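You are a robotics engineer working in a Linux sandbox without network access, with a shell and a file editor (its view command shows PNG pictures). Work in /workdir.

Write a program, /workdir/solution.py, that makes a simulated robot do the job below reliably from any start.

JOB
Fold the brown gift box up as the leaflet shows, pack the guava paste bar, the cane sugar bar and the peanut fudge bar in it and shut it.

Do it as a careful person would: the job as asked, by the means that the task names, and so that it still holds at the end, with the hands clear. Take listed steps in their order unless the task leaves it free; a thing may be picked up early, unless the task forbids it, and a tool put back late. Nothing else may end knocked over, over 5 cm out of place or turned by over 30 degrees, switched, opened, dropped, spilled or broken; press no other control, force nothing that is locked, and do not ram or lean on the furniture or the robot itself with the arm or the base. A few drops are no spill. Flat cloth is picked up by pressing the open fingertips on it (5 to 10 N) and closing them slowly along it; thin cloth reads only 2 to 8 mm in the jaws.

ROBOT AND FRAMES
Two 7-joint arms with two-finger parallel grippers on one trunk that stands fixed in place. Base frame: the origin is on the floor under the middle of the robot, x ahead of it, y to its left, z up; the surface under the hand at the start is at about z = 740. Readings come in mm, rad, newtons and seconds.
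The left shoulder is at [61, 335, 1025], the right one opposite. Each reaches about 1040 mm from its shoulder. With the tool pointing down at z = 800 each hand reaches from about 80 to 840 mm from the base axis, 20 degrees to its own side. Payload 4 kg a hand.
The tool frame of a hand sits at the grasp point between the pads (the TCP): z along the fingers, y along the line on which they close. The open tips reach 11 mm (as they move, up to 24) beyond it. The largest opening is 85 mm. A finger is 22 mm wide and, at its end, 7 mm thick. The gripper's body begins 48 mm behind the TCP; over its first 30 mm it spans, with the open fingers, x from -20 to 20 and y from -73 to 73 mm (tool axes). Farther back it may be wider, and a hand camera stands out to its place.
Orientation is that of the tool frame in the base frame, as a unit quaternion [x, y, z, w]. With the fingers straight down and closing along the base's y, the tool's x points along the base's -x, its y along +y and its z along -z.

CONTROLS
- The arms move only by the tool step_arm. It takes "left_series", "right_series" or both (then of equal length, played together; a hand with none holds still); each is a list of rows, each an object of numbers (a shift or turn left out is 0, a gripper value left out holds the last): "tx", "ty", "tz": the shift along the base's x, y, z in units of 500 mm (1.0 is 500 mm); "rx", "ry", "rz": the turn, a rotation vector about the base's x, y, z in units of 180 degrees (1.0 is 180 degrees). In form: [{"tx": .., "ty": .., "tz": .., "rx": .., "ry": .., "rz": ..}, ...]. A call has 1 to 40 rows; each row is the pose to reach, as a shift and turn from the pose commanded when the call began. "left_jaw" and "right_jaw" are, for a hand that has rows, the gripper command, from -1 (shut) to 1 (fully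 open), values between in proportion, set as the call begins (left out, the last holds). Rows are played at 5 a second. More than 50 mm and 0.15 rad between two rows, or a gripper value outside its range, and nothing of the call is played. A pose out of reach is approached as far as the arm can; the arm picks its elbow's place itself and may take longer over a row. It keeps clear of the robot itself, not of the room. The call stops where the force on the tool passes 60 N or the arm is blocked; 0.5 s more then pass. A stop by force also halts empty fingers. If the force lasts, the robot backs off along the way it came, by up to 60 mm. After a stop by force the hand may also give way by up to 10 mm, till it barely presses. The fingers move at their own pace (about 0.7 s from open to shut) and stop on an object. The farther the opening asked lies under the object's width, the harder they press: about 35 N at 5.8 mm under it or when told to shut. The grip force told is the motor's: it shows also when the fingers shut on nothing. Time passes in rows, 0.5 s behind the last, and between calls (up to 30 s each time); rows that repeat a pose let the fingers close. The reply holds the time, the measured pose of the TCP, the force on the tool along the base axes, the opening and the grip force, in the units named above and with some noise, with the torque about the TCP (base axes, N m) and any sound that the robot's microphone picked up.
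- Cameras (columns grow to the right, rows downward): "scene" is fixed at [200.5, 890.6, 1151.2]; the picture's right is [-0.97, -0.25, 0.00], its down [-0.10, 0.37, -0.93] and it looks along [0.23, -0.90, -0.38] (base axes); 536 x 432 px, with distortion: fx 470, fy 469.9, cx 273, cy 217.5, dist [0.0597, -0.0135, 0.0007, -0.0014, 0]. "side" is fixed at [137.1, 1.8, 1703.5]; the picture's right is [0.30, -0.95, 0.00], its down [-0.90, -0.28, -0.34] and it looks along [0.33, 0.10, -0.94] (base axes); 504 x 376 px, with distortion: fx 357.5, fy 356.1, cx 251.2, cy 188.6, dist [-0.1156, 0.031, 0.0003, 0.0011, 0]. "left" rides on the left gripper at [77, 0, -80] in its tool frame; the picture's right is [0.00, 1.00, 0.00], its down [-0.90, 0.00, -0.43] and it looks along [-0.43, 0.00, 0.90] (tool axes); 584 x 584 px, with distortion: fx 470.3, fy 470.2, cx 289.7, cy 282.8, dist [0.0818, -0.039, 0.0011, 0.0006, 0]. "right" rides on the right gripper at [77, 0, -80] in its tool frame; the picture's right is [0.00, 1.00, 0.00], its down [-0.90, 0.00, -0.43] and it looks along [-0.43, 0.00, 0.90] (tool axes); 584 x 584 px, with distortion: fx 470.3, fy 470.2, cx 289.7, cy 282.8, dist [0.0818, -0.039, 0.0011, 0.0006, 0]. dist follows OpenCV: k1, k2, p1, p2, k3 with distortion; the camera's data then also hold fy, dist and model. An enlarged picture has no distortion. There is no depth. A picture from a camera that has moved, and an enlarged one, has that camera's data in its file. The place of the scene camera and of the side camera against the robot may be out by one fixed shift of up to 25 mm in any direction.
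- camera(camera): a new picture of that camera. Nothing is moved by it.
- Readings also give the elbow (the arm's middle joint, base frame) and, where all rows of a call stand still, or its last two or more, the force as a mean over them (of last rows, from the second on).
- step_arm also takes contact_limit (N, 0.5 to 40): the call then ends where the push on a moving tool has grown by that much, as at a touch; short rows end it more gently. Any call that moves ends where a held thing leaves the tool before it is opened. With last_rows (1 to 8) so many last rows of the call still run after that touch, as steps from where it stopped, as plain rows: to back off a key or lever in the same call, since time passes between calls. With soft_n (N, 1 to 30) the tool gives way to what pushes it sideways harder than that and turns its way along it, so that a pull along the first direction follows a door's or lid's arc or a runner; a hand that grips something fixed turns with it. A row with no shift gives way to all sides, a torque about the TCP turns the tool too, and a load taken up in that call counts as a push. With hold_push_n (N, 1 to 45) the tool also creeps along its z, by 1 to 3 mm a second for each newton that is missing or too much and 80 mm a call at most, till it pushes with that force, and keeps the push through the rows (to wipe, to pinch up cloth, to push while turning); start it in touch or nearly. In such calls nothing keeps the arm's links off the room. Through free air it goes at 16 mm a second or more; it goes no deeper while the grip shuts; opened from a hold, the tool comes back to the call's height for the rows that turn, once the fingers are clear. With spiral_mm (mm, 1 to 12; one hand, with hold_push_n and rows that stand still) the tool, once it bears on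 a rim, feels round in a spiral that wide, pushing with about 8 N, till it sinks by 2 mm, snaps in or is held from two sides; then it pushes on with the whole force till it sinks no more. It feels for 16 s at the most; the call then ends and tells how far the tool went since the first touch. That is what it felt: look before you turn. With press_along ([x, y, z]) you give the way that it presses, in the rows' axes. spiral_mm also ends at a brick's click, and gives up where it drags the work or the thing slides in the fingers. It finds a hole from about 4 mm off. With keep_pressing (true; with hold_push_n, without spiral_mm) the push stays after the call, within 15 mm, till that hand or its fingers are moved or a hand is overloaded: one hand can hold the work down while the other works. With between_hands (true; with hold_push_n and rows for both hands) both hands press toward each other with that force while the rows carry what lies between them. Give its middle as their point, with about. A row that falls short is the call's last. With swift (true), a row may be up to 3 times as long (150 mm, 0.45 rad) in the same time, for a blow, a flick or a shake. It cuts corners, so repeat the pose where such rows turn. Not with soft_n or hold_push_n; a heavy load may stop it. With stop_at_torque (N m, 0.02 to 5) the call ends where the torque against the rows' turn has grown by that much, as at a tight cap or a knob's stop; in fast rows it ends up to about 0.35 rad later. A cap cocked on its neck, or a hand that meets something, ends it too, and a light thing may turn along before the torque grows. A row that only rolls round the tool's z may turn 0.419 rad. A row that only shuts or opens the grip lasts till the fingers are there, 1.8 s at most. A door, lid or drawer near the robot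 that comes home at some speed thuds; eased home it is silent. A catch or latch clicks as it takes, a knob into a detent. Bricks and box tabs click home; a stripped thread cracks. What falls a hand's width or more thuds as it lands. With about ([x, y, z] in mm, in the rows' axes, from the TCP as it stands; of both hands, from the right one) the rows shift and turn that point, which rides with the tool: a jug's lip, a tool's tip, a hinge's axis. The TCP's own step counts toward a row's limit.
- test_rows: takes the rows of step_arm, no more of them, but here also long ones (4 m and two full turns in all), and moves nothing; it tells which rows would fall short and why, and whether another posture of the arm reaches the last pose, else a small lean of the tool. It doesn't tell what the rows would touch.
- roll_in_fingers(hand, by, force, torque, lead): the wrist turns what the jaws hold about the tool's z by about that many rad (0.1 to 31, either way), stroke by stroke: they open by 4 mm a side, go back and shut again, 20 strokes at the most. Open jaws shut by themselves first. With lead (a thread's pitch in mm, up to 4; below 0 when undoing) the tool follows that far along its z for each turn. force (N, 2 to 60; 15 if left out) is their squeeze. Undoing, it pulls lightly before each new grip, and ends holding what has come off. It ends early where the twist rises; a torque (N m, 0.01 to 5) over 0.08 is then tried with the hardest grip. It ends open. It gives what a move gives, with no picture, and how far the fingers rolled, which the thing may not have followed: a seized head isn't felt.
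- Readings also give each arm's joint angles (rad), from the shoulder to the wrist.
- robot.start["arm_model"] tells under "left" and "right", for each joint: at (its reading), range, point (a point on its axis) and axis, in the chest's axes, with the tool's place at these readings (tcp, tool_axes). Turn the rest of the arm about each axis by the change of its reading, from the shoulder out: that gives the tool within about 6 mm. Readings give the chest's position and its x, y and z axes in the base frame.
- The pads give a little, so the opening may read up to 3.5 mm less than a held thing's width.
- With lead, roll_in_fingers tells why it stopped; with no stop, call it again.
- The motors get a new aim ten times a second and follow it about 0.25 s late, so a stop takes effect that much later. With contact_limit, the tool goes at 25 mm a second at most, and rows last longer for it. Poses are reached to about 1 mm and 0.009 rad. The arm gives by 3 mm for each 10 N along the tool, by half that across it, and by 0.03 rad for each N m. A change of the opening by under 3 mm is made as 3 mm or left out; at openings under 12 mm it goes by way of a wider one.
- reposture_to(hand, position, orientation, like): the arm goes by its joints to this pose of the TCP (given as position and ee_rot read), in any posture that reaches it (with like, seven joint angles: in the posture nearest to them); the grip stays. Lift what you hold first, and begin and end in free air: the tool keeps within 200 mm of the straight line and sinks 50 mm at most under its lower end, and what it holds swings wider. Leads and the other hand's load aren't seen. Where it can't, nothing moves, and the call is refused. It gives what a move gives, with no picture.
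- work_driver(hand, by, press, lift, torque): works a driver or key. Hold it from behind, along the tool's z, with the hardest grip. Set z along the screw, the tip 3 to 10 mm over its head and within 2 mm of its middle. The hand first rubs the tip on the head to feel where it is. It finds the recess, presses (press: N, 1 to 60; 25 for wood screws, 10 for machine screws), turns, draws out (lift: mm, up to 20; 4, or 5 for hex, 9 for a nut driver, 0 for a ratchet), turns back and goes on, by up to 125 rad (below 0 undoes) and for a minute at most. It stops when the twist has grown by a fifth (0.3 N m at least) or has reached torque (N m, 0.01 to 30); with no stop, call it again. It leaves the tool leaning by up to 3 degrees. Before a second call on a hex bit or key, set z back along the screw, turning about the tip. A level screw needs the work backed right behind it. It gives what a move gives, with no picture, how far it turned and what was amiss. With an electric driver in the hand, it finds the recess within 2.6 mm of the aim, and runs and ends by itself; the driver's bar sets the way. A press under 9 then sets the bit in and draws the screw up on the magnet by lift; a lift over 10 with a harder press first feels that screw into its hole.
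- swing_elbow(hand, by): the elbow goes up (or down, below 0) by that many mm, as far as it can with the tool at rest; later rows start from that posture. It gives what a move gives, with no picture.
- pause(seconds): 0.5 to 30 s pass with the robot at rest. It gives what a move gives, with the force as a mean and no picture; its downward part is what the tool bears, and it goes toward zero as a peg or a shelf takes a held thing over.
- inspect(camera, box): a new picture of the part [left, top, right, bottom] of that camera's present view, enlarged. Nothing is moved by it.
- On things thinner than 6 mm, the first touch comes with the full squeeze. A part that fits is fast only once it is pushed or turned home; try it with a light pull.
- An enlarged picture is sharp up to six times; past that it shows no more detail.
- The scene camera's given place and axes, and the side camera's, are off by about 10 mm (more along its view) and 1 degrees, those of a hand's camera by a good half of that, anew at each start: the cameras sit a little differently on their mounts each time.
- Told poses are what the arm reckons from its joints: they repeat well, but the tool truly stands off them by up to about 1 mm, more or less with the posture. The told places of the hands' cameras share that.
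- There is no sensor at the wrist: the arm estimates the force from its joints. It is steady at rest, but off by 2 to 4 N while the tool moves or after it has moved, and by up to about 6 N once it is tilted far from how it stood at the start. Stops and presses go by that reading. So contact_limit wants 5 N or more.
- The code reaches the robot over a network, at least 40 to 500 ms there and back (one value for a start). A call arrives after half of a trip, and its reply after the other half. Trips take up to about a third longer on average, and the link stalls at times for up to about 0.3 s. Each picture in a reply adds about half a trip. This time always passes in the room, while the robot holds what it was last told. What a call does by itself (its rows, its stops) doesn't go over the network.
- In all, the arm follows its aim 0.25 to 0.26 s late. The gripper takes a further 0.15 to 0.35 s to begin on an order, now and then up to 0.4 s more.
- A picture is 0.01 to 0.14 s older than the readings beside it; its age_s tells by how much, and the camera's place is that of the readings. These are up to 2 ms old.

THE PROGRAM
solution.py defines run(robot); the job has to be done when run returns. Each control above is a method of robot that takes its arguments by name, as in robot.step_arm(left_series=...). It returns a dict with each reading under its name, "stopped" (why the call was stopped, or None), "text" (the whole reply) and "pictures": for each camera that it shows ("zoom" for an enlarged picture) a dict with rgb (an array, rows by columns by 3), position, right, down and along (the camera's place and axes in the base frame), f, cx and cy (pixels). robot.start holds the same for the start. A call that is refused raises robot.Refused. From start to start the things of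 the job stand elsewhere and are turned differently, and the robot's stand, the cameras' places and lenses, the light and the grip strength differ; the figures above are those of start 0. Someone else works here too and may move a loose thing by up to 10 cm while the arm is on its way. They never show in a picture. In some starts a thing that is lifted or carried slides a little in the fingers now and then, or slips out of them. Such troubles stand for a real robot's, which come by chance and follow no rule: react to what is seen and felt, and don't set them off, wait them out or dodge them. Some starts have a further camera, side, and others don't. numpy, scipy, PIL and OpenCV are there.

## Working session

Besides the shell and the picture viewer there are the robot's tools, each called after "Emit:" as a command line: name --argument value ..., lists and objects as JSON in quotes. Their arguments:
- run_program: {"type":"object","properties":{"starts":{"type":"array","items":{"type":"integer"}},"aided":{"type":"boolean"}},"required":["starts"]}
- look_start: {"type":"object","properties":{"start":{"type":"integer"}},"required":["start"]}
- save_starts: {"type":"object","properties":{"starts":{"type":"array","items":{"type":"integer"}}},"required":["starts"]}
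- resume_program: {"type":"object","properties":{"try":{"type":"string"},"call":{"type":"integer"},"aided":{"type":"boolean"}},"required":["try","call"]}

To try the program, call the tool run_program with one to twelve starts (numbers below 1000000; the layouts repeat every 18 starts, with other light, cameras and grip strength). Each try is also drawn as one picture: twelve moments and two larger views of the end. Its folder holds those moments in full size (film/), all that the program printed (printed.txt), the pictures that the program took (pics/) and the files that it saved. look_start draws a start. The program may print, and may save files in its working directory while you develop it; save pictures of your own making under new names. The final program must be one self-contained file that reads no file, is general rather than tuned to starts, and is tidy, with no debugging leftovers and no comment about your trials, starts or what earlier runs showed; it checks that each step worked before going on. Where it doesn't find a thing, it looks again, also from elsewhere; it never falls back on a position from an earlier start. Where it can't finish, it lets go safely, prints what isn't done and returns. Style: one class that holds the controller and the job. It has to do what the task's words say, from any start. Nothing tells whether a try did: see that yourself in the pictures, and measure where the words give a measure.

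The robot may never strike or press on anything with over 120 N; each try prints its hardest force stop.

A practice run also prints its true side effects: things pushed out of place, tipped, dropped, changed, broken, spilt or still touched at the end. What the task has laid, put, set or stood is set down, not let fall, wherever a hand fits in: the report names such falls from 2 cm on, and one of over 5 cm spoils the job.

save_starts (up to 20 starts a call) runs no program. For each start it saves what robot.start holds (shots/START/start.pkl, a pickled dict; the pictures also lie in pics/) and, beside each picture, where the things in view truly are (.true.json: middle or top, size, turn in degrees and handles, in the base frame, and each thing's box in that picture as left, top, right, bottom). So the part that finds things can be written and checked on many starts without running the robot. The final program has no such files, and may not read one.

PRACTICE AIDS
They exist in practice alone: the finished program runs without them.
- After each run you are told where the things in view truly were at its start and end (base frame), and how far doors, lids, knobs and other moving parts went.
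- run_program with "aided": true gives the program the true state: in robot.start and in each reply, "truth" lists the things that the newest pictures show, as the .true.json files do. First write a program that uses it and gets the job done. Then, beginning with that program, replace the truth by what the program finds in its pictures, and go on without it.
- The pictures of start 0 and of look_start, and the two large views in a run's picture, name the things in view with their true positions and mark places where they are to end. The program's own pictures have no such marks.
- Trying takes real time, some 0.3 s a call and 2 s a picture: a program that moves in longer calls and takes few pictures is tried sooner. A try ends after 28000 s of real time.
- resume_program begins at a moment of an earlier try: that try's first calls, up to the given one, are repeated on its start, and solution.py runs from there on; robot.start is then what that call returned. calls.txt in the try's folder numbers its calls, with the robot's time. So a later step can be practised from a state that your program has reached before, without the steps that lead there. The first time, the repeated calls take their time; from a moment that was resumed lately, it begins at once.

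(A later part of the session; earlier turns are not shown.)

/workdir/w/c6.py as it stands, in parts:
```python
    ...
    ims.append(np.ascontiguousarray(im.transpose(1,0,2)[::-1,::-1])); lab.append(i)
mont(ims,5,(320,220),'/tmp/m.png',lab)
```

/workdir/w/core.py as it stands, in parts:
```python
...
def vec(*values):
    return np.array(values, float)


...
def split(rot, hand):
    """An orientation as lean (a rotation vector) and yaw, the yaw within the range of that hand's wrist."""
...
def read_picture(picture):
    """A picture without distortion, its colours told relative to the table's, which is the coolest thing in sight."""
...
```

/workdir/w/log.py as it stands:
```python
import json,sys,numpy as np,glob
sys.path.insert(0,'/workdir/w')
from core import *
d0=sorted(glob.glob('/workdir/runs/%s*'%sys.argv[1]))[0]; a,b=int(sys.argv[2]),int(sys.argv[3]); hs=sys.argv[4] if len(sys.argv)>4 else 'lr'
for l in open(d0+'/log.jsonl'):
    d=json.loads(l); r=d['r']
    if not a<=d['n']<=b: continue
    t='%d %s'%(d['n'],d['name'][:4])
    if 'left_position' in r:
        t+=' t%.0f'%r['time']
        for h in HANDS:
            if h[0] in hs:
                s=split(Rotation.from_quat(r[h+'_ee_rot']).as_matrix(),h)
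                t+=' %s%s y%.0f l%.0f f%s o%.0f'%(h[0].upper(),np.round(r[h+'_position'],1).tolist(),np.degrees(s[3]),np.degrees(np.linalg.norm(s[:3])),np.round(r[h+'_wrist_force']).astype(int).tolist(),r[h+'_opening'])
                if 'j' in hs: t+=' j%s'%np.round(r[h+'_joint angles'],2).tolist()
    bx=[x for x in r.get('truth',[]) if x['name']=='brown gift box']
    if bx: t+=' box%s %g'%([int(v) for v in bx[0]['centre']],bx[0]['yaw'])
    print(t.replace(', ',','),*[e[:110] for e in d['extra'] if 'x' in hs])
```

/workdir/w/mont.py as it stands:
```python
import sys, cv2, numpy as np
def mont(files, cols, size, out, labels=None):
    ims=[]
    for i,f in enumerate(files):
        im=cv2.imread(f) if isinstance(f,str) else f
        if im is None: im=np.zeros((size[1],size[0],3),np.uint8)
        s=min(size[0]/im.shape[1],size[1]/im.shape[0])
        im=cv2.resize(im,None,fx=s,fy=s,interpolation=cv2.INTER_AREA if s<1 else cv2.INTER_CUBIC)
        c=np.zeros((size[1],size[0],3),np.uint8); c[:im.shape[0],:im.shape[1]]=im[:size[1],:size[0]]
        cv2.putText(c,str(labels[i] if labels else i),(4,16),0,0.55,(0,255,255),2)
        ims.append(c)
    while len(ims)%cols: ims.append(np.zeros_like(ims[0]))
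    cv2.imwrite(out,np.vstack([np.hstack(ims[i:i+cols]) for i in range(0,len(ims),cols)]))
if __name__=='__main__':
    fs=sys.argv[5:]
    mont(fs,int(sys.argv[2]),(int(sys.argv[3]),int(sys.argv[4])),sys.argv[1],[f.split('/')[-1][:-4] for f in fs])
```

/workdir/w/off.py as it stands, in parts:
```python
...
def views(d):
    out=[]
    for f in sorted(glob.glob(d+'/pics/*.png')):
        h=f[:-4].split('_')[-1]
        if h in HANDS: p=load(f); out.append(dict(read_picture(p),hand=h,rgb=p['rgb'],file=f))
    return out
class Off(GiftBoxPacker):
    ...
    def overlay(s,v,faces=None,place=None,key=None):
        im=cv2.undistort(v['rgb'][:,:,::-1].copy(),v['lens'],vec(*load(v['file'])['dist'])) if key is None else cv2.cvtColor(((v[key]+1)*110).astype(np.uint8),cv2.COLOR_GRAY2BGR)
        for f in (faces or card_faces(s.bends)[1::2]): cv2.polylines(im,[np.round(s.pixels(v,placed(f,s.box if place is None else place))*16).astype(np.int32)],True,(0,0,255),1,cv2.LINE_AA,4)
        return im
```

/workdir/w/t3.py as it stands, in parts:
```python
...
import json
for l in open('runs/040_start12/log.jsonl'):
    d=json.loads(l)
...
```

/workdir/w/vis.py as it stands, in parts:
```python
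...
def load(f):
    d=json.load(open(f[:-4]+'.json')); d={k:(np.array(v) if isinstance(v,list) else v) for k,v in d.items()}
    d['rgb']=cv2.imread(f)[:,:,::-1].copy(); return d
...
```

View /workdir/runs/046_start916/film.png

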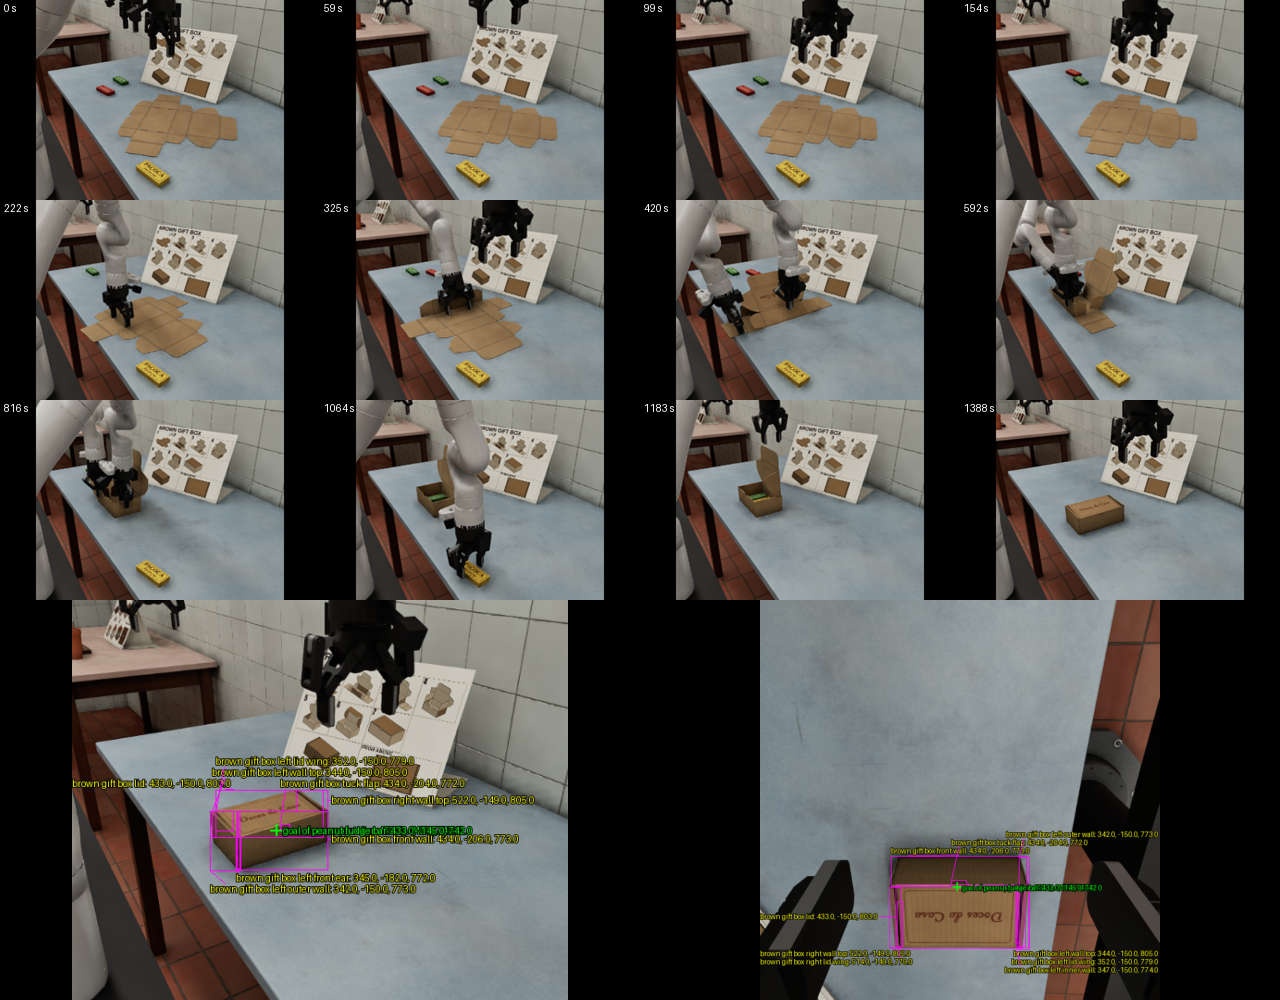

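```bash
cd /workdir; for s in 912 907; do echo "#### $s"; grep -v -E "^\[[0-9]+\] (bar|first grip|down|pinched|released|backed)" runs/046_start$s/marks.txt | cut -c1-200 | sed -n '1,200p' | grep -v "^     err"; done | head -120; echo "### 909"; grep -E "click|palm|first grip|overbent|released|END|     at" runs/046_start909/marks.txt | cut -c1-130 | head -60
```

```text
#### 912
== 0 survey  call 0 t0
[38] calib [348.0,34.9,-85.4,-1.9,1.6,-3.1,0.3,-0.1,-0.9,-0.1,5.4,-8.3,-0.4,-0.3,-0.3] 0.89 
== 1 raise_front_wall  call 38 t120
[76] fit 0.05 
[76] fit 0.96 
     at [415.0,64.0,-161.0] err +0.1 -0.7 +0.4 fw -0/0 bw -1/-0 lid 1/-0 tuck -1/0 low 1/0 lwt -0/-0 liw -1/0 lfe 2/0 lbe 2/0 lw 3/0 row -1/0 rwt 1/0 riw 1/0 rfe -1/0 rbe 1/0 rw -2/0
[90] fit 0.96 
     at [428.0,54.0,-179.0] err -0.2 -0.6 -0.3 lw 4/0
[96] scooped [24,-73,60] f[-1,-7,10] o0 box-1+7+0/+0 fw=68
[101] overbent [25,-14,27] f[-1,-4,2] o0 box-1+6+0/+0 fw=145 lfe=-9 rfe=-9
[113] fit 0.98 
     at [428.0,51.0,-179.0] err -0.4 -1.5 +0.3 fw 87/87 lw 4/0
== 2 raise_back_wall  call 113 t339
[127] fit 0.98 
     at [429.0,54.0,-180.0] err -0.2 -0.7 -0.1 lw 4/0
[133] scooped [-2,230,59] f[1,4,10] o0 box-2-7+0/+0 tuck=82
[140] swung [11,6,204] f[-1,2,3] o2 box-2-4+0/-1 bw=102 lid=8 tuck=-31
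[143] freed [11,179,229] f[1,-2,-2] o34 box-2-4+0/-1 bw=51 lid=11 tuck=-4
[152] behind [-25,114,19] f[2,0,-1] o0 box-1-4+0/+0  STOP stopped in row 1 (left hand): the held thing left the tool; 
[154] overbent [-25,13,27] f[1,3,6] o0 box-1-5+0/+0 bw=147 fw=86 lbe=-13 lid=8 rbe=-13
[166] fit 0.95 
     at [430.0,60.0,-180.0] err +0.2 -0.5 -0.1 bw 84/89 lid 17/10 tuck -7/-4
== 3 fold_ears right call 166 t508
[174] ear [54,40,22] f[2,0,2] o0 box+1-0+0/-1 bw=68 rbe=153
[178] ear [56,-29,34] f[2,1,-1] o0 box+1-0+0/+0 rfe=152
[191] fit 0.57 fw=87
[191] fit 0.90 
     at [431.0,-0.0,-90.0] err -0.9 +0.5 +0.3 fw 87/87 bw 69/68 lid 10/10 tuck -3/-4 low 1/0 lwt -0/0 liw -0/-0 lfe -1/-1 lbe -1/-1 lw 0/0 row -1/0 rwt 1/-0 riw 1/0 rfe 24/91 rbe 0/91 rw 1/-0
[197] FAILED 
== 3 fold_ears right call 197 t612
[205] fit 0.90 
     at [431.0,-0.0,-90.0] err -1.0 +0.4 +0.3 rfe 24/91 rbe 0/91
[213] ear [55,40,24] f[6,-2,2] o0 box-3+1+0/+0 bw=32 rbe=129 rfe=109
[217] ear [56,-29,33] f[1,2,-1] o0 box+0+0+0/+0 rfe=154
[230] fit 0.85 fw=87
     at [432.0,0.0,-90.0] err -0.3 +0.5 +0.4 bw 47/41 lid 1/9 rfe 91/92 rbe 91/91
== 4 fold_ears left call 230 t717
[238] ear [-53,40,21] f[1,2,3] o0 box-0-1+0/+1 lbe=50
[242] ear [-55,-29,34] f[0,2,-1] o0 box+0+0+0/+0 lfe=155
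[255] fit 0.93 fw=87
     at [431.0,0.0,-90.0] err -0.1 +1.2 +0.1 lid 4/9 lfe 91/93 lbe 43/48
[261] FAILED 
== 4 fold_ears left call 261 t814
[269] fit 0.92 
     at [431.0,-0.0,-90.0] err +0.0 +1.1 +0.2 lbe 43/48
[277] ear [-54,38,30] f[-7,0,16] o0 box+2-0+0/+0 lbe=50 lfe=121
[281] ear [-56,-29,34] f[-3,2,1] o0 box+0+0+0/+0 lfe=154
[294] fit 0.93 fw=87
     at [431.0,1.0,-90.0] err -0.6 +0.7 +0.3 lfe 90/93 lbe 44/46
[300] FAILED 
END bw=42 fw=87 lbe=46 lfe=93 liw=-0 low=0 lwt=0 lw=0 lid=9 rbe=91 rfe=92 riw=0 row=0 rwt=-0 rw=-0 tuck=-4 guav[-419,189,8] cane[-429,67,8] pean[274,153,8]
#### 907
== 0 survey  call 0 t0
[38] calib [433.0,217.0,-72.3,-2.9,-2.9,1.8,-0.6,0.9,-0.0,-1.2,5.3,-0.7,0.6,0.2,0.0] 0.85 
== 1 raise_front_wall  call 38 t117
[91] fit 0.02 
[91] fit 0.16 
[99] fit 0.27 
[99] fit 0.68 
     at [507.0,64.0,-99.0] err +1.1 +1.7 +0.4 fw -2/0 bw 14/-0 lid -17/0 tuck 0/-0 low 2/0 lwt -2/-0 liw -2/0 lfe 8/0 lbe 4/0 lw 9/0 row -3/-0 rwt 1/0 riw 1/-0 rfe -3/0 rbe -9/0 rw -7/0
[113] fit 0.06 
[113] fit 0.79 
     at [461.0,66.0,-160.0] err +1.4 -0.5 +0.5 fw -1/0 bw -1/-0 lid 2/0 tuck 92/-0 low -2/0 lwt 1/-0 liw 2/0 lfe 2/0 lbe 1/0 lw 7/0 row -2/0 rwt 1/0 riw 0/0 rfe -0/0 rbe -0/0 rw -0/0
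[128] fit 0.80  STOP stopped in row 1 (left hand): the held thing left the tool; 
     at [476.0,53.0,-179.0] err +1.1 +0.8 -0.2 tuck 95/-0 lw 6/0
[134] scooped [23,-73,60] f[0,-6,10] o0 box-3+6+0/+0 fw=68
[139] overbent [25,-15,27] f[2,-4,3] o0 box-3+4+0/+0 fw=146 rfe=-10
[151] fit 0.79 
     at [477.0,50.0,-179.0] err +0.8 +0.1 +0.1 fw 87/87 tuck 96/0 lw 8/0
== 2 raise_back_wall  call 151 t416
[165] fit 0.79 
     at [478.0,56.0,-180.0] err +0.4 +0.5 +0.1 tuck 96/0 lw 8/0
[171] scooped [-3,230,59] f[1,3,11] o0 box-3-6+0/-0 tuck=83
[178] swung [10,6,203] f[-3,0,3] o2 box-3-3+0/-0 bw=104 lid=5 tuck=-29
[181] freed [11,179,229] f[1,-1,0] o34 box-3-3+0/-0 bw=51 lid=2 tuck=-3
[190] behind [-25,115,19] f[1,-1,-1] o0 box-2-4+0/-0  STOP stopped in row 1 (left hand): the held thing left the tool; 
[192] overbent [-26,13,27] f[0,3,5] o0 box-2-4+0/-0 bw=147 lbe=-13 rbe=-13
[204] fit 0.90 
     at [478.0,60.0,-180.0] err +1.8 +0.2 -0.2 bw 86/86 lid 1/0 tuck -3/-3
== 3 fold_ears right call 204 t581
[212] ear [54,40,22] f[0,1,3] o0 box-0-1+0/-1 bw=68 rbe=152
[216] ear [56,-29,34] f[1,0,1] o0 box+0+0+0/+0 rfe=153
[229] fit 0.54 fw=87
[229] fit 0.64 
[237] fit 0.15 
[237] fit 0.52 
[243] FAILED 
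== 3 fold_ears right call 243 t699
[251] fit 0.55 
[251] fit 0.66 
     at [431.0,-1.0,-90.0] err +1.4 +0.5 +0.4 fw 87/87 bw 67/68 lid -0/0 tuck 3/-3 low -0/0 lwt 3/-0 liw -2/0 lfe -0/-1 lbe -1/-1 lw 0/0 row 1/0 rwt 101/-0 riw -11/0 rfe 0/92 rbe 94/91 rw 1/0
[259] ear [54,40,23] f[2,-1,3] o0 box-3+1+0/+0 bw=65 rbe=145 rfe=108
[263] ear [55,-29,33] f[0,0,0] o0 box-1+0+0/+0 rfe=153
[276] fit 0.69 fw=87
     at [431.0,-0.0,-90.0] err +1.1 -0.3 +0.2 tuck 4/-3 rwt 101/-0 riw -11/0 rfe 90/92 rbe 97/91
== 4 fold_ears left call 276 t801
[284] ear [-54,39,22] f[1,2,3] o0 box-3-1+0/+1 bw=67 lbe=154
[288] ear [-55,-29,33] f[0,1,1] o0 box-2+0+0/+0 lfe=156
[301] fit 0.76 fw=88
     at [430.0,1.0,-90.0] err +1.2 +0.2 +0.3 tuck 3/-3 lfe 89/93 lbe 90/92 rwt 101/-0 riw -12/0 rbe 97/91
== 5 crease_side right call 301 t888
[307] rolled [93,-56,64] f[-3,-2,-1] o2 box+45-1+82/+1 t60 bw=68 rbe=90 rfe=91 riw=1 row=56 rwt=2
[308] level [39,-55,33] f[-2,1,3] o2 box-1+0+0/+0 bw=70 row=28 rwt=1
[319] fit 0.68 fw=88
     at [429.0,-0.0,-89.0] err +1.1 -0.8 +0.6 tuck 2/-3 row 12/28 rwt 101/1 riw -11/1 rbe 97/90
[325] FAILED 
== 5 crease_side right call 325 t938
[333] fit 0.68 
     at [429.0,-0.0,-90.0] err +1.0 -1.1 +0.4 tuck 3/-3 lwt 4/-0 row 12/28 rwt 101/1 riw -12/1 rbe 96/90
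[339] rolled [92,-56,64] f[-3,-2,-1] o2 box+44-0+82/+1 t60 fw=89 row=57
[340] level [39,-55,34] f[-2,1,5] o2 box-1+1+0/+0 fw=90 row=29
[351] fit 0.66 fw=88
     at [430.0,-1.0,-90.0] err +0.5 -1.1 +0.3 tuck 2/-3 lwt 4/-0 row 11/29 rwt 101/1 riw -11/1 rbe 96/90
[357] FAILED 
END bw=70 fw=88 lbe=92 lfe=93 liw=0 low=0 lwt=-0 lw=0 lid=-0 rbe=90 rfe=90 riw=1 row=29 rwt=1 rw=0 tuck=-3 guav[-553,-75,8] cane[-546,44,8] pean[275,164,8]
### 909
[43] first grip 0.7 [313,-58,3] f[1,0,-1] o38 box-1+0+0/-0 
[57] first grip 17.9 [143,-200,3] f[2,1,0] o40 box-1+0+0/-0 
[69] first grip 3.7 [-275,292,3] f[-1,-1,2] o39 box-1+0+0/-0 
     at [620.0,81.0,-184.0] err +0.3 -1.4 +0.3
     at [627.0,70.0,-180.0] err +0.3 -1.5 -0.3
     at [629.0,65.0,-180.0] err +1.3 -0.9 +0.1
[129] overbent [24,-15,27] f[0,-4,1] o0 box-3+5+0/-0 fw=146 rfe=-10
[130] released [25,-113,48] f[1,-1,-1] o0 box-3+5+0/-0 fw=87 rfe=-1
     at [630.0,62.0,-180.0] err +1.0 -1.2 +0.1 fw 87/87
[167] overbent [-25,14,29] f[0,3,4] o0 box-3+0+0/-0 bw=147 lbe=-14 rbe=-14
[168] released [-25,113,48] f[1,3,2] o0 box-3+0+0/-0 bw=87 lbe=-1 rbe=-1
     at [632.0,63.0,-180.0] err +0.7 -1.2 +0.4 bw 87/87 lid 1/0 tuck -4/-3
[188] released [156,20,28] f[2,0,1] o0 box+0+0+0/+0 rbe=92
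[192] released [157,-20,29] f[3,0,2] o0 box+1-0+0/+0 rfe=91
     at [555.0,0.0,-90.0] err -1.2 -0.3 +0.1 fw 87/87 bw 70/68 lid 0/0 tuck 42/-3 low 3/0 lwt -3/0 liw -3/-0 lfe -1/-1 lbe -1/-1 l
     at [554.0,1.0,-90.0] err -2.1 -0.9 -0.2 tuck 42/-3 row 26/0 rwt -22/-0 riw -21/0 rfe 0/91 rbe 0/91
[235] released [157,19,29] f[1,-2,2] o0 box+2-1+0/+0 rbe=92 rfe=91
[239] released [156,-20,29] f[2,-1,2] o0 box+2-1+0/+0 rfe=92
     at [553.0,-1.0,-90.0] err -1.1 -0.7 -0.2 tuck 42/-3 row 26/0 rwt -22/-0 riw -21/0 rfe 90/92 rbe 93/91
[260] released [-156,19,28] f[-2,-1,-2] o0 box+1-0+0/+0 lbe=91 lfe=-3
[264] released [-156,-20,29] f[-2,-1,-2] o0 box+1-0+0/+0 lfe=92
     at [554.0,0.0,-90.0] err -1.1 -0.9 -0.2 tuck 42/-3 lfe 91/92 lbe 92/91 row 25/0 rwt -22/-0 riw -21/0
     at [555.0,0.0,-90.0] err -1.4 -0.7 -0.1 fw 88/88 bw 71/70 lid -0/0 tuck -2/-3 low -0/0 lwt 0/0 liw -0/-0 lfe 91/92 lbe 95/90 
     at [555.0,1.0,-90.0] err -2.3 -0.8 -0.2 low 30/29 lbe 95/90
     at [555.0,-1.0,-90.0] err -1.6 -0.2 -0.0 bw 87/86 lbe 95/90
[354] palm [89,40,23] f[1,3,5] o6 box+1-0+0/+0 riw=102 rwt=78
     at [555.0,-0.0,-90.0] err -0.8 +0.4 -0.0 lbe 95/90 row 90/90 rwt 39/84 riw 47/96
[388] palm [-88,39,13] f[-1,-1,3] o7 box+0+0+0/+0 bw=87 liw=92 lwt=88 heard: click,click
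     at [555.0,0.0,-90.0] err -1.3 +0.4 -0.1 low 90/90 lwt 92/88 liw 92/92 lbe 95/90 rwt 38/84 riw 47/95
[407] first grip 1.7 [-432,-55,3] f[0,-1,-1] o37 box+1-0+0/+0 
     at [555.0,1.0,-90.0] err -0.6 +0.1 -0.2 lwt 92/88 lbe 95/90 rwt 38/84 riw 47/95
[428] first grip 17.6 [-451,64,3] f[0,-2,-2] o40 box+1-0+0/+0 
     at [555.0,0.0,-90.0] err -0.4 +0.2 -0.2 lwt 92/88 lbe 95/90 rwt 38/84 riw 47/95
[447] first grip 4.3 [430,73,4] f[0,1,1] o39 box+0-0+0/+0 
     at [555.0,1.0,-90.0] err -0.6 +0.4 -0.2 lwt 92/88 lbe 95/90 rwt 38/84 riw 47/95
[470] released [190,21,128] f[3,-1,2] o0 box+1-1+0/+0 rw=96
     at [555.0,1.0,-90.0] err -1.2 -0.2 -0.4 lwt 92/88 lbe 95/90 rwt 37/84 riw 47/95 rw 97/96
[492] released [-190,20,128] f[0,-1,-1] o0 box+1+0+0/+0 lw=94
     at [555.0,1.0,-90.0] err -1.0 +0.1 -0.4 lwt 92/88 lbe 95/90 lw 95/94 rwt 37/84 riw 47/95
     at [566.0,-150.0,0.0] err -0.1 +1.0 +0.3 lwt 92/88 lbe 95/90 rwt 37/84 riw 47/95
[532] released [9,-17,202] f[-1,-3,3] o40 box+0-1+0/+1 tuck=62
     at [567.0,-150.0,1.0] err +1.3 +1.1 -0.3 lid 98/91 tuck 90/88 lwt 92/88 lbe 95/90 rwt 38/85 riw 47/94
END bw=91 fw=90 lbe=90 lfe=90 liw=92 low=90 lwt=88 lw=94 lid=91 rbe=90 rfe=90 riw=94 row=90 rwt=85 rw=96 tuck=88 guav[49,4,10] can
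```

```bash
cd /workdir; sed -i "s#glob.glob('/workdir/runs/%s\*'%sys.argv\[1\])#glob.glob('/workdir/runs/%s*'%sys.argv[1].replace('_','_start'))#" w/log.py; python3 w/log.py 046_907 76 84 lr | cut -c1-200; python3 w/log.py 046_907 100 106 lr | cut -c1-200;  python3 w/log.py 046_912 62 69 r | cut -c1-200; python3 w/log.py 046_916 63 70 lr | cut -c1-200;  python3 w/log.py 046_909 76 84 lr | cut -c1-200
```

```text
76 repo t195 L[430.1,420.0,1060.2] y270 l0 f[1,0,0] o46 R[429.8,-419.7,1060.2] y-270 l0 f[1,1,1] o46 box[435,217,741] -72
77 step t201 L[406.2,300.6,762.8] y108 l0 f[0,0,1] o85 R[429.8,-419.8,1060.2] y-270 l0 f[1,1,0] o46 box[435,217,741] -72
78 step t203 L[406.6,301.3,752.3] y108 l0 f[-1,1,1] o85 R[429.8,-419.7,1060.2] y-270 l0 f[1,0,0] o46 box[435,217,741] -72
79 step t205 L[406.7,301.3,752.2] y108 l0 f[-3,1,11] o86 R[429.6,-419.8,1060.2] y-270 l0 f[1,0,0] o46 box[435,217,741] -72
80 step t214 L[521.5,91.8,751.8] y15 l0 f[-4,2,9] o86 R[429.6,-419.7,1060.3] y-270 l0 f[1,0,0] o46 box[497,69,741] -98
81 step t216 L[538.7,77.1,751.8] y1 l0 f[-5,4,9] o86 R[429.5,-419.7,1060.3] y-270 l0 f[1,0,0] o46 box[505,65,741] -99
82 step t216 L[539.8,77.5,777.8] y0 l0 f[0,0,2] o85 R[429.8,-419.7,1060.2] y-270 l0 f[1,1,0] o46 box[505,65,741] -99
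83 step t219 L[539.7,76.9,1039.0] y0 l0 f[0,-1,1] o85 R[429.8,-419.7,1060.2] y-270 l0 f[2,0,0] o46 box[505,65,741] -99
84 repo t231 L[429.8,419.7,1060.2] y270 l0 f[1,0,0] o85 R[429.8,-419.7,1060.2] y-270 l0 f[1,0,1] o46 box[505,65,741] -99
100 step t272 L[429.8,419.9,1059.9] y270 l0 f[1,1,2] o85 R[493.3,-22.3,763.2] y-99 l0 f[3,0,1] o85 box[505,65,741] -99
101 step t275 L[429.8,419.8,1059.9] y270 l0 f[1,0,2] o85 R[494.0,-22.5,752.8] y-99 l0 f[1,0,3] o85 box[505,65,741] -99
102 step t277 L[429.7,419.8,1060.0] y270 l0 f[1,0,2] o85 R[494.0,-22.5,752.7] y-99 l0 f[-1,-1,10] o86 box[505,65,741] -99
103 step t283 L[429.7,419.8,1060.1] y270 l0 f[1,0,2] o85 R[388.0,61.8,752.4] y-190 l0 f[-4,-1,12] o86 box[462,66,741] -160
104 step t284 L[429.8,419.8,1059.9] y270 l0 f[1,1,2] o85 R[389.8,59.2,777.0] y-190 l0 f[0,0,1] o85 box[462,66,741] -160
105 repo t285 L[429.8,419.9,1059.9] y270 l0 f[2,1,2] o85 R[389.9,59.5,776.8] y-190 l0 f[0,1,1] o85 box[462,66,741] -160
106 step t287 L[429.8,419.8,1060.0] y270 l0 f[1,0,1] o85 R[389.2,59.4,1040.8] y-190 l0 f[0,-1,2] o85 box[462,66,741] -160
62 repo t180 R[430.3,-419.8,1060.3] y-270 l0 f[1,1,0] o46 box[348,34,741] -86
63 step t186 R[354.0,-52.8,762.6] y-85 l0 f[0,0,0] o85 box[348,34,741] -86
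64 step t189 R[355.2,-53.4,753.3] y-85 l0 f[-1,0,3] o85 box[348,34,741] -85
65 step t191 R[355.5,-53.3,753.0] y-85 l0 f[0,-2,8] o86 box[348,34,741] -85
66 step t198 R[342.2,59.9,752.7] y-192 l0 f[1,-5,11] o86 box[415,62,741] -161
67 step t200 R[339.4,59.7,779.1] y-192 l0 f[1,0,-1] o85 box[415,63,741] -161
68 repo t201 R[339.4,59.8,778.7] y-192 l0 f[1,0,-1] o85 box[415,63,741] -161
69 step t203 R[339.4,59.6,1039.9] y-192 l0 f[1,1,-2] o85 box[415,63,741] -161
63 repo t183 L[429.9,420.1,1060.3] y270 l0 f[0,-1,-3] o46 R[430.1,-419.7,1060.1] y-270 l0 f[-1,-2,-1] o85 box[513,-184,741] -135
64 step t188 L[429.8,420.2,1060.2] y270 l0 f[0,0,-4] o46 R[448.6,-246.5,762.6] y-136 l0 f[0,0,1] o85 box[513,-184,741] -135
65 step t190 L[429.8,420.2,1060.1] y270 l0 f[0,-1,-4] o46 R[449.1,-247.0,752.5] y-136 l0 f[1,0,3] o85 box[513,-184,741] -135
66 step t192 L[429.7,420.2,1060.2] y270 l0 f[0,-1,-4] o46 R[449.0,-246.8,752.3] y-136 l0 f[0,-1,8] o86 box[513,-184,741] -135
67 step t196 L[429.8,420.1,1060.2] y270 l0 f[1,0,-4] o46 R[386.4,-111.1,751.9] y-186 l0 f[0,-3,9] o86 box[468,-118,741] -171
68 step t197 L[429.8,420.2,1060.1] y270 l0 f[0,-1,-4] o46 R[384.7,-110.5,778.3] y-186 l0 f[1,0,1] o85 box[468,-118,741] -171
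69 repo t198 L[429.9,420.2,1060.1] y270 l0 f[0,-1,-4] o46 R[384.7,-110.4,778.3] y-186 l0 f[1,0,1] o85 box[468,-118,741] -171
70 step t200 L[429.9,420.2,1060.1] y270 l0 f[0,0,-4] o46 R[384.7,-110.0,1040.3] y-186 l0 f[-1,0,1] o85 box[468,-118,741] -171
76 repo t199 L[430.4,419.7,1058.7] y270 l0 f[-1,1,-1] o46 R[429.4,-419.9,1059.9] y-270 l0 f[1,0,1] o46 box[655,85,741] 132
77 step t205 L[595.2,150.7,764.8] y132 l0 f[0,2,-2] o85 R[429.6,-419.9,1059.8] y-270 l0 f[1,-1,0] o46 box[655,85,741] 132
78 step t208 L[595.5,150.3,753.0] y132 l0 f[-1,3,0] o85 R[429.6,-419.9,1059.9] y-270 l0 f[1,-1,0] o46 box[655,85,741] 132
79 step t209 L[595.8,150.6,752.7] y132 l0 f[-3,4,10] o86 R[429.4,-419.9,1060.0] y-270 l0 f[1,-1,0] o46 box[655,85,741] 132
80 step t215 L[539.2,60.5,752.2] y186 l0 f[-5,2,10] o86 R[429.4,-419.8,1060.0] y-270 l0 f[0,0,1] o46 box[620,80,741] 176
81 step t216 L[539.3,61.2,775.9] y186 l0 f[0,1,-2] o85 R[429.7,-419.9,1059.8] y-270 l0 f[1,0,1] o46 box[620,80,741] 176
82 step t218 L[540.1,60.9,1039.2] y186 l0 f[0,0,-1] o85 R[429.6,-419.9,1059.9] y-270 l0 f[0,-1,2] o46 box[620,80,741] 176
83 repo t221 L[430.4,420.1,1059.6] y270 l0 f[0,0,-1] o85 R[429.6,-419.8,1059.8] y-270 l0 f[0,0,2] o46 box[620,80,741] 176
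84 repo t222 L[430.6,419.8,1059.4] y270 l0 f[0,0,-1] o85 R[429.6,-419.8,1059.9] y-270 l0 f[0,0,2] o46 box[620,80,741] 176
```

```bash
cd /workdir; cat > w/ms.py <<'E'
"""measure records with their pictures"""
from off import *
def records(d):
    d=glob.glob('/workdir/runs/'+d.replace('_','_start')+'*')[0] if not d.startswith('/') else d
    log=[json.loads(l) for l in open(d+'/log.jsonl')]; cams=[e['n'] for e in log if e['name']=='camera']
    fs=[f for f in sorted(glob.glob(d+'/pics/*.png')) if not f.split('/')[-1].startswith('000')]
    assert len(fs)==len(cams),(len(fs),len(cams))
    F=dict(zip(cams,fs)); out=[]
    with open(d+'/measures.pkl','rb') as f:
        while True:
            try: r=pickle.load(f)
            except EOFError: break
            if out and out[-1]['n']==r['n']: continue
            r['files']=[F[n] for n in r['n']]; r['run']=d; out.append(r)
    return out
def vs(r):
    out=[]
    for f in r['files']: p=load(f); out.append(dict(read_picture(p),hand=f[:-4].split('_')[-1],rgb=p['rgb'],file=f))
    return out
def true_state(r):
    s=Off(); s.mount=r['mount']; s.box=vec(*r['box']); s.bends.update(r['true']); return s
if __name__=='__main__':
    ims=[];lab=[]
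    for a in sys.argv[1:]:
        d,n=a.split(':'); r=[r for r in records(d) if r['n'][-1]>=int(n)-3][0]; s=true_state(r)
        for v in vs(r): ims+=[s.overlay(v),s.overlay(v,key='card')]; lab+=[a,'']
    mont(ims,4,(440,440),'/tmp/m.png',lab)
E
cd w; ls ../runs/046_start907/pics | head -8; python3 ms.py 046_907:113 046_907:229 046_907:237 046_916:438
```

```text
000_left.json
000_left.png
000_right.json
000_right.png
000_scene.json
000_scene.png
000_side.json
000_side.png
```

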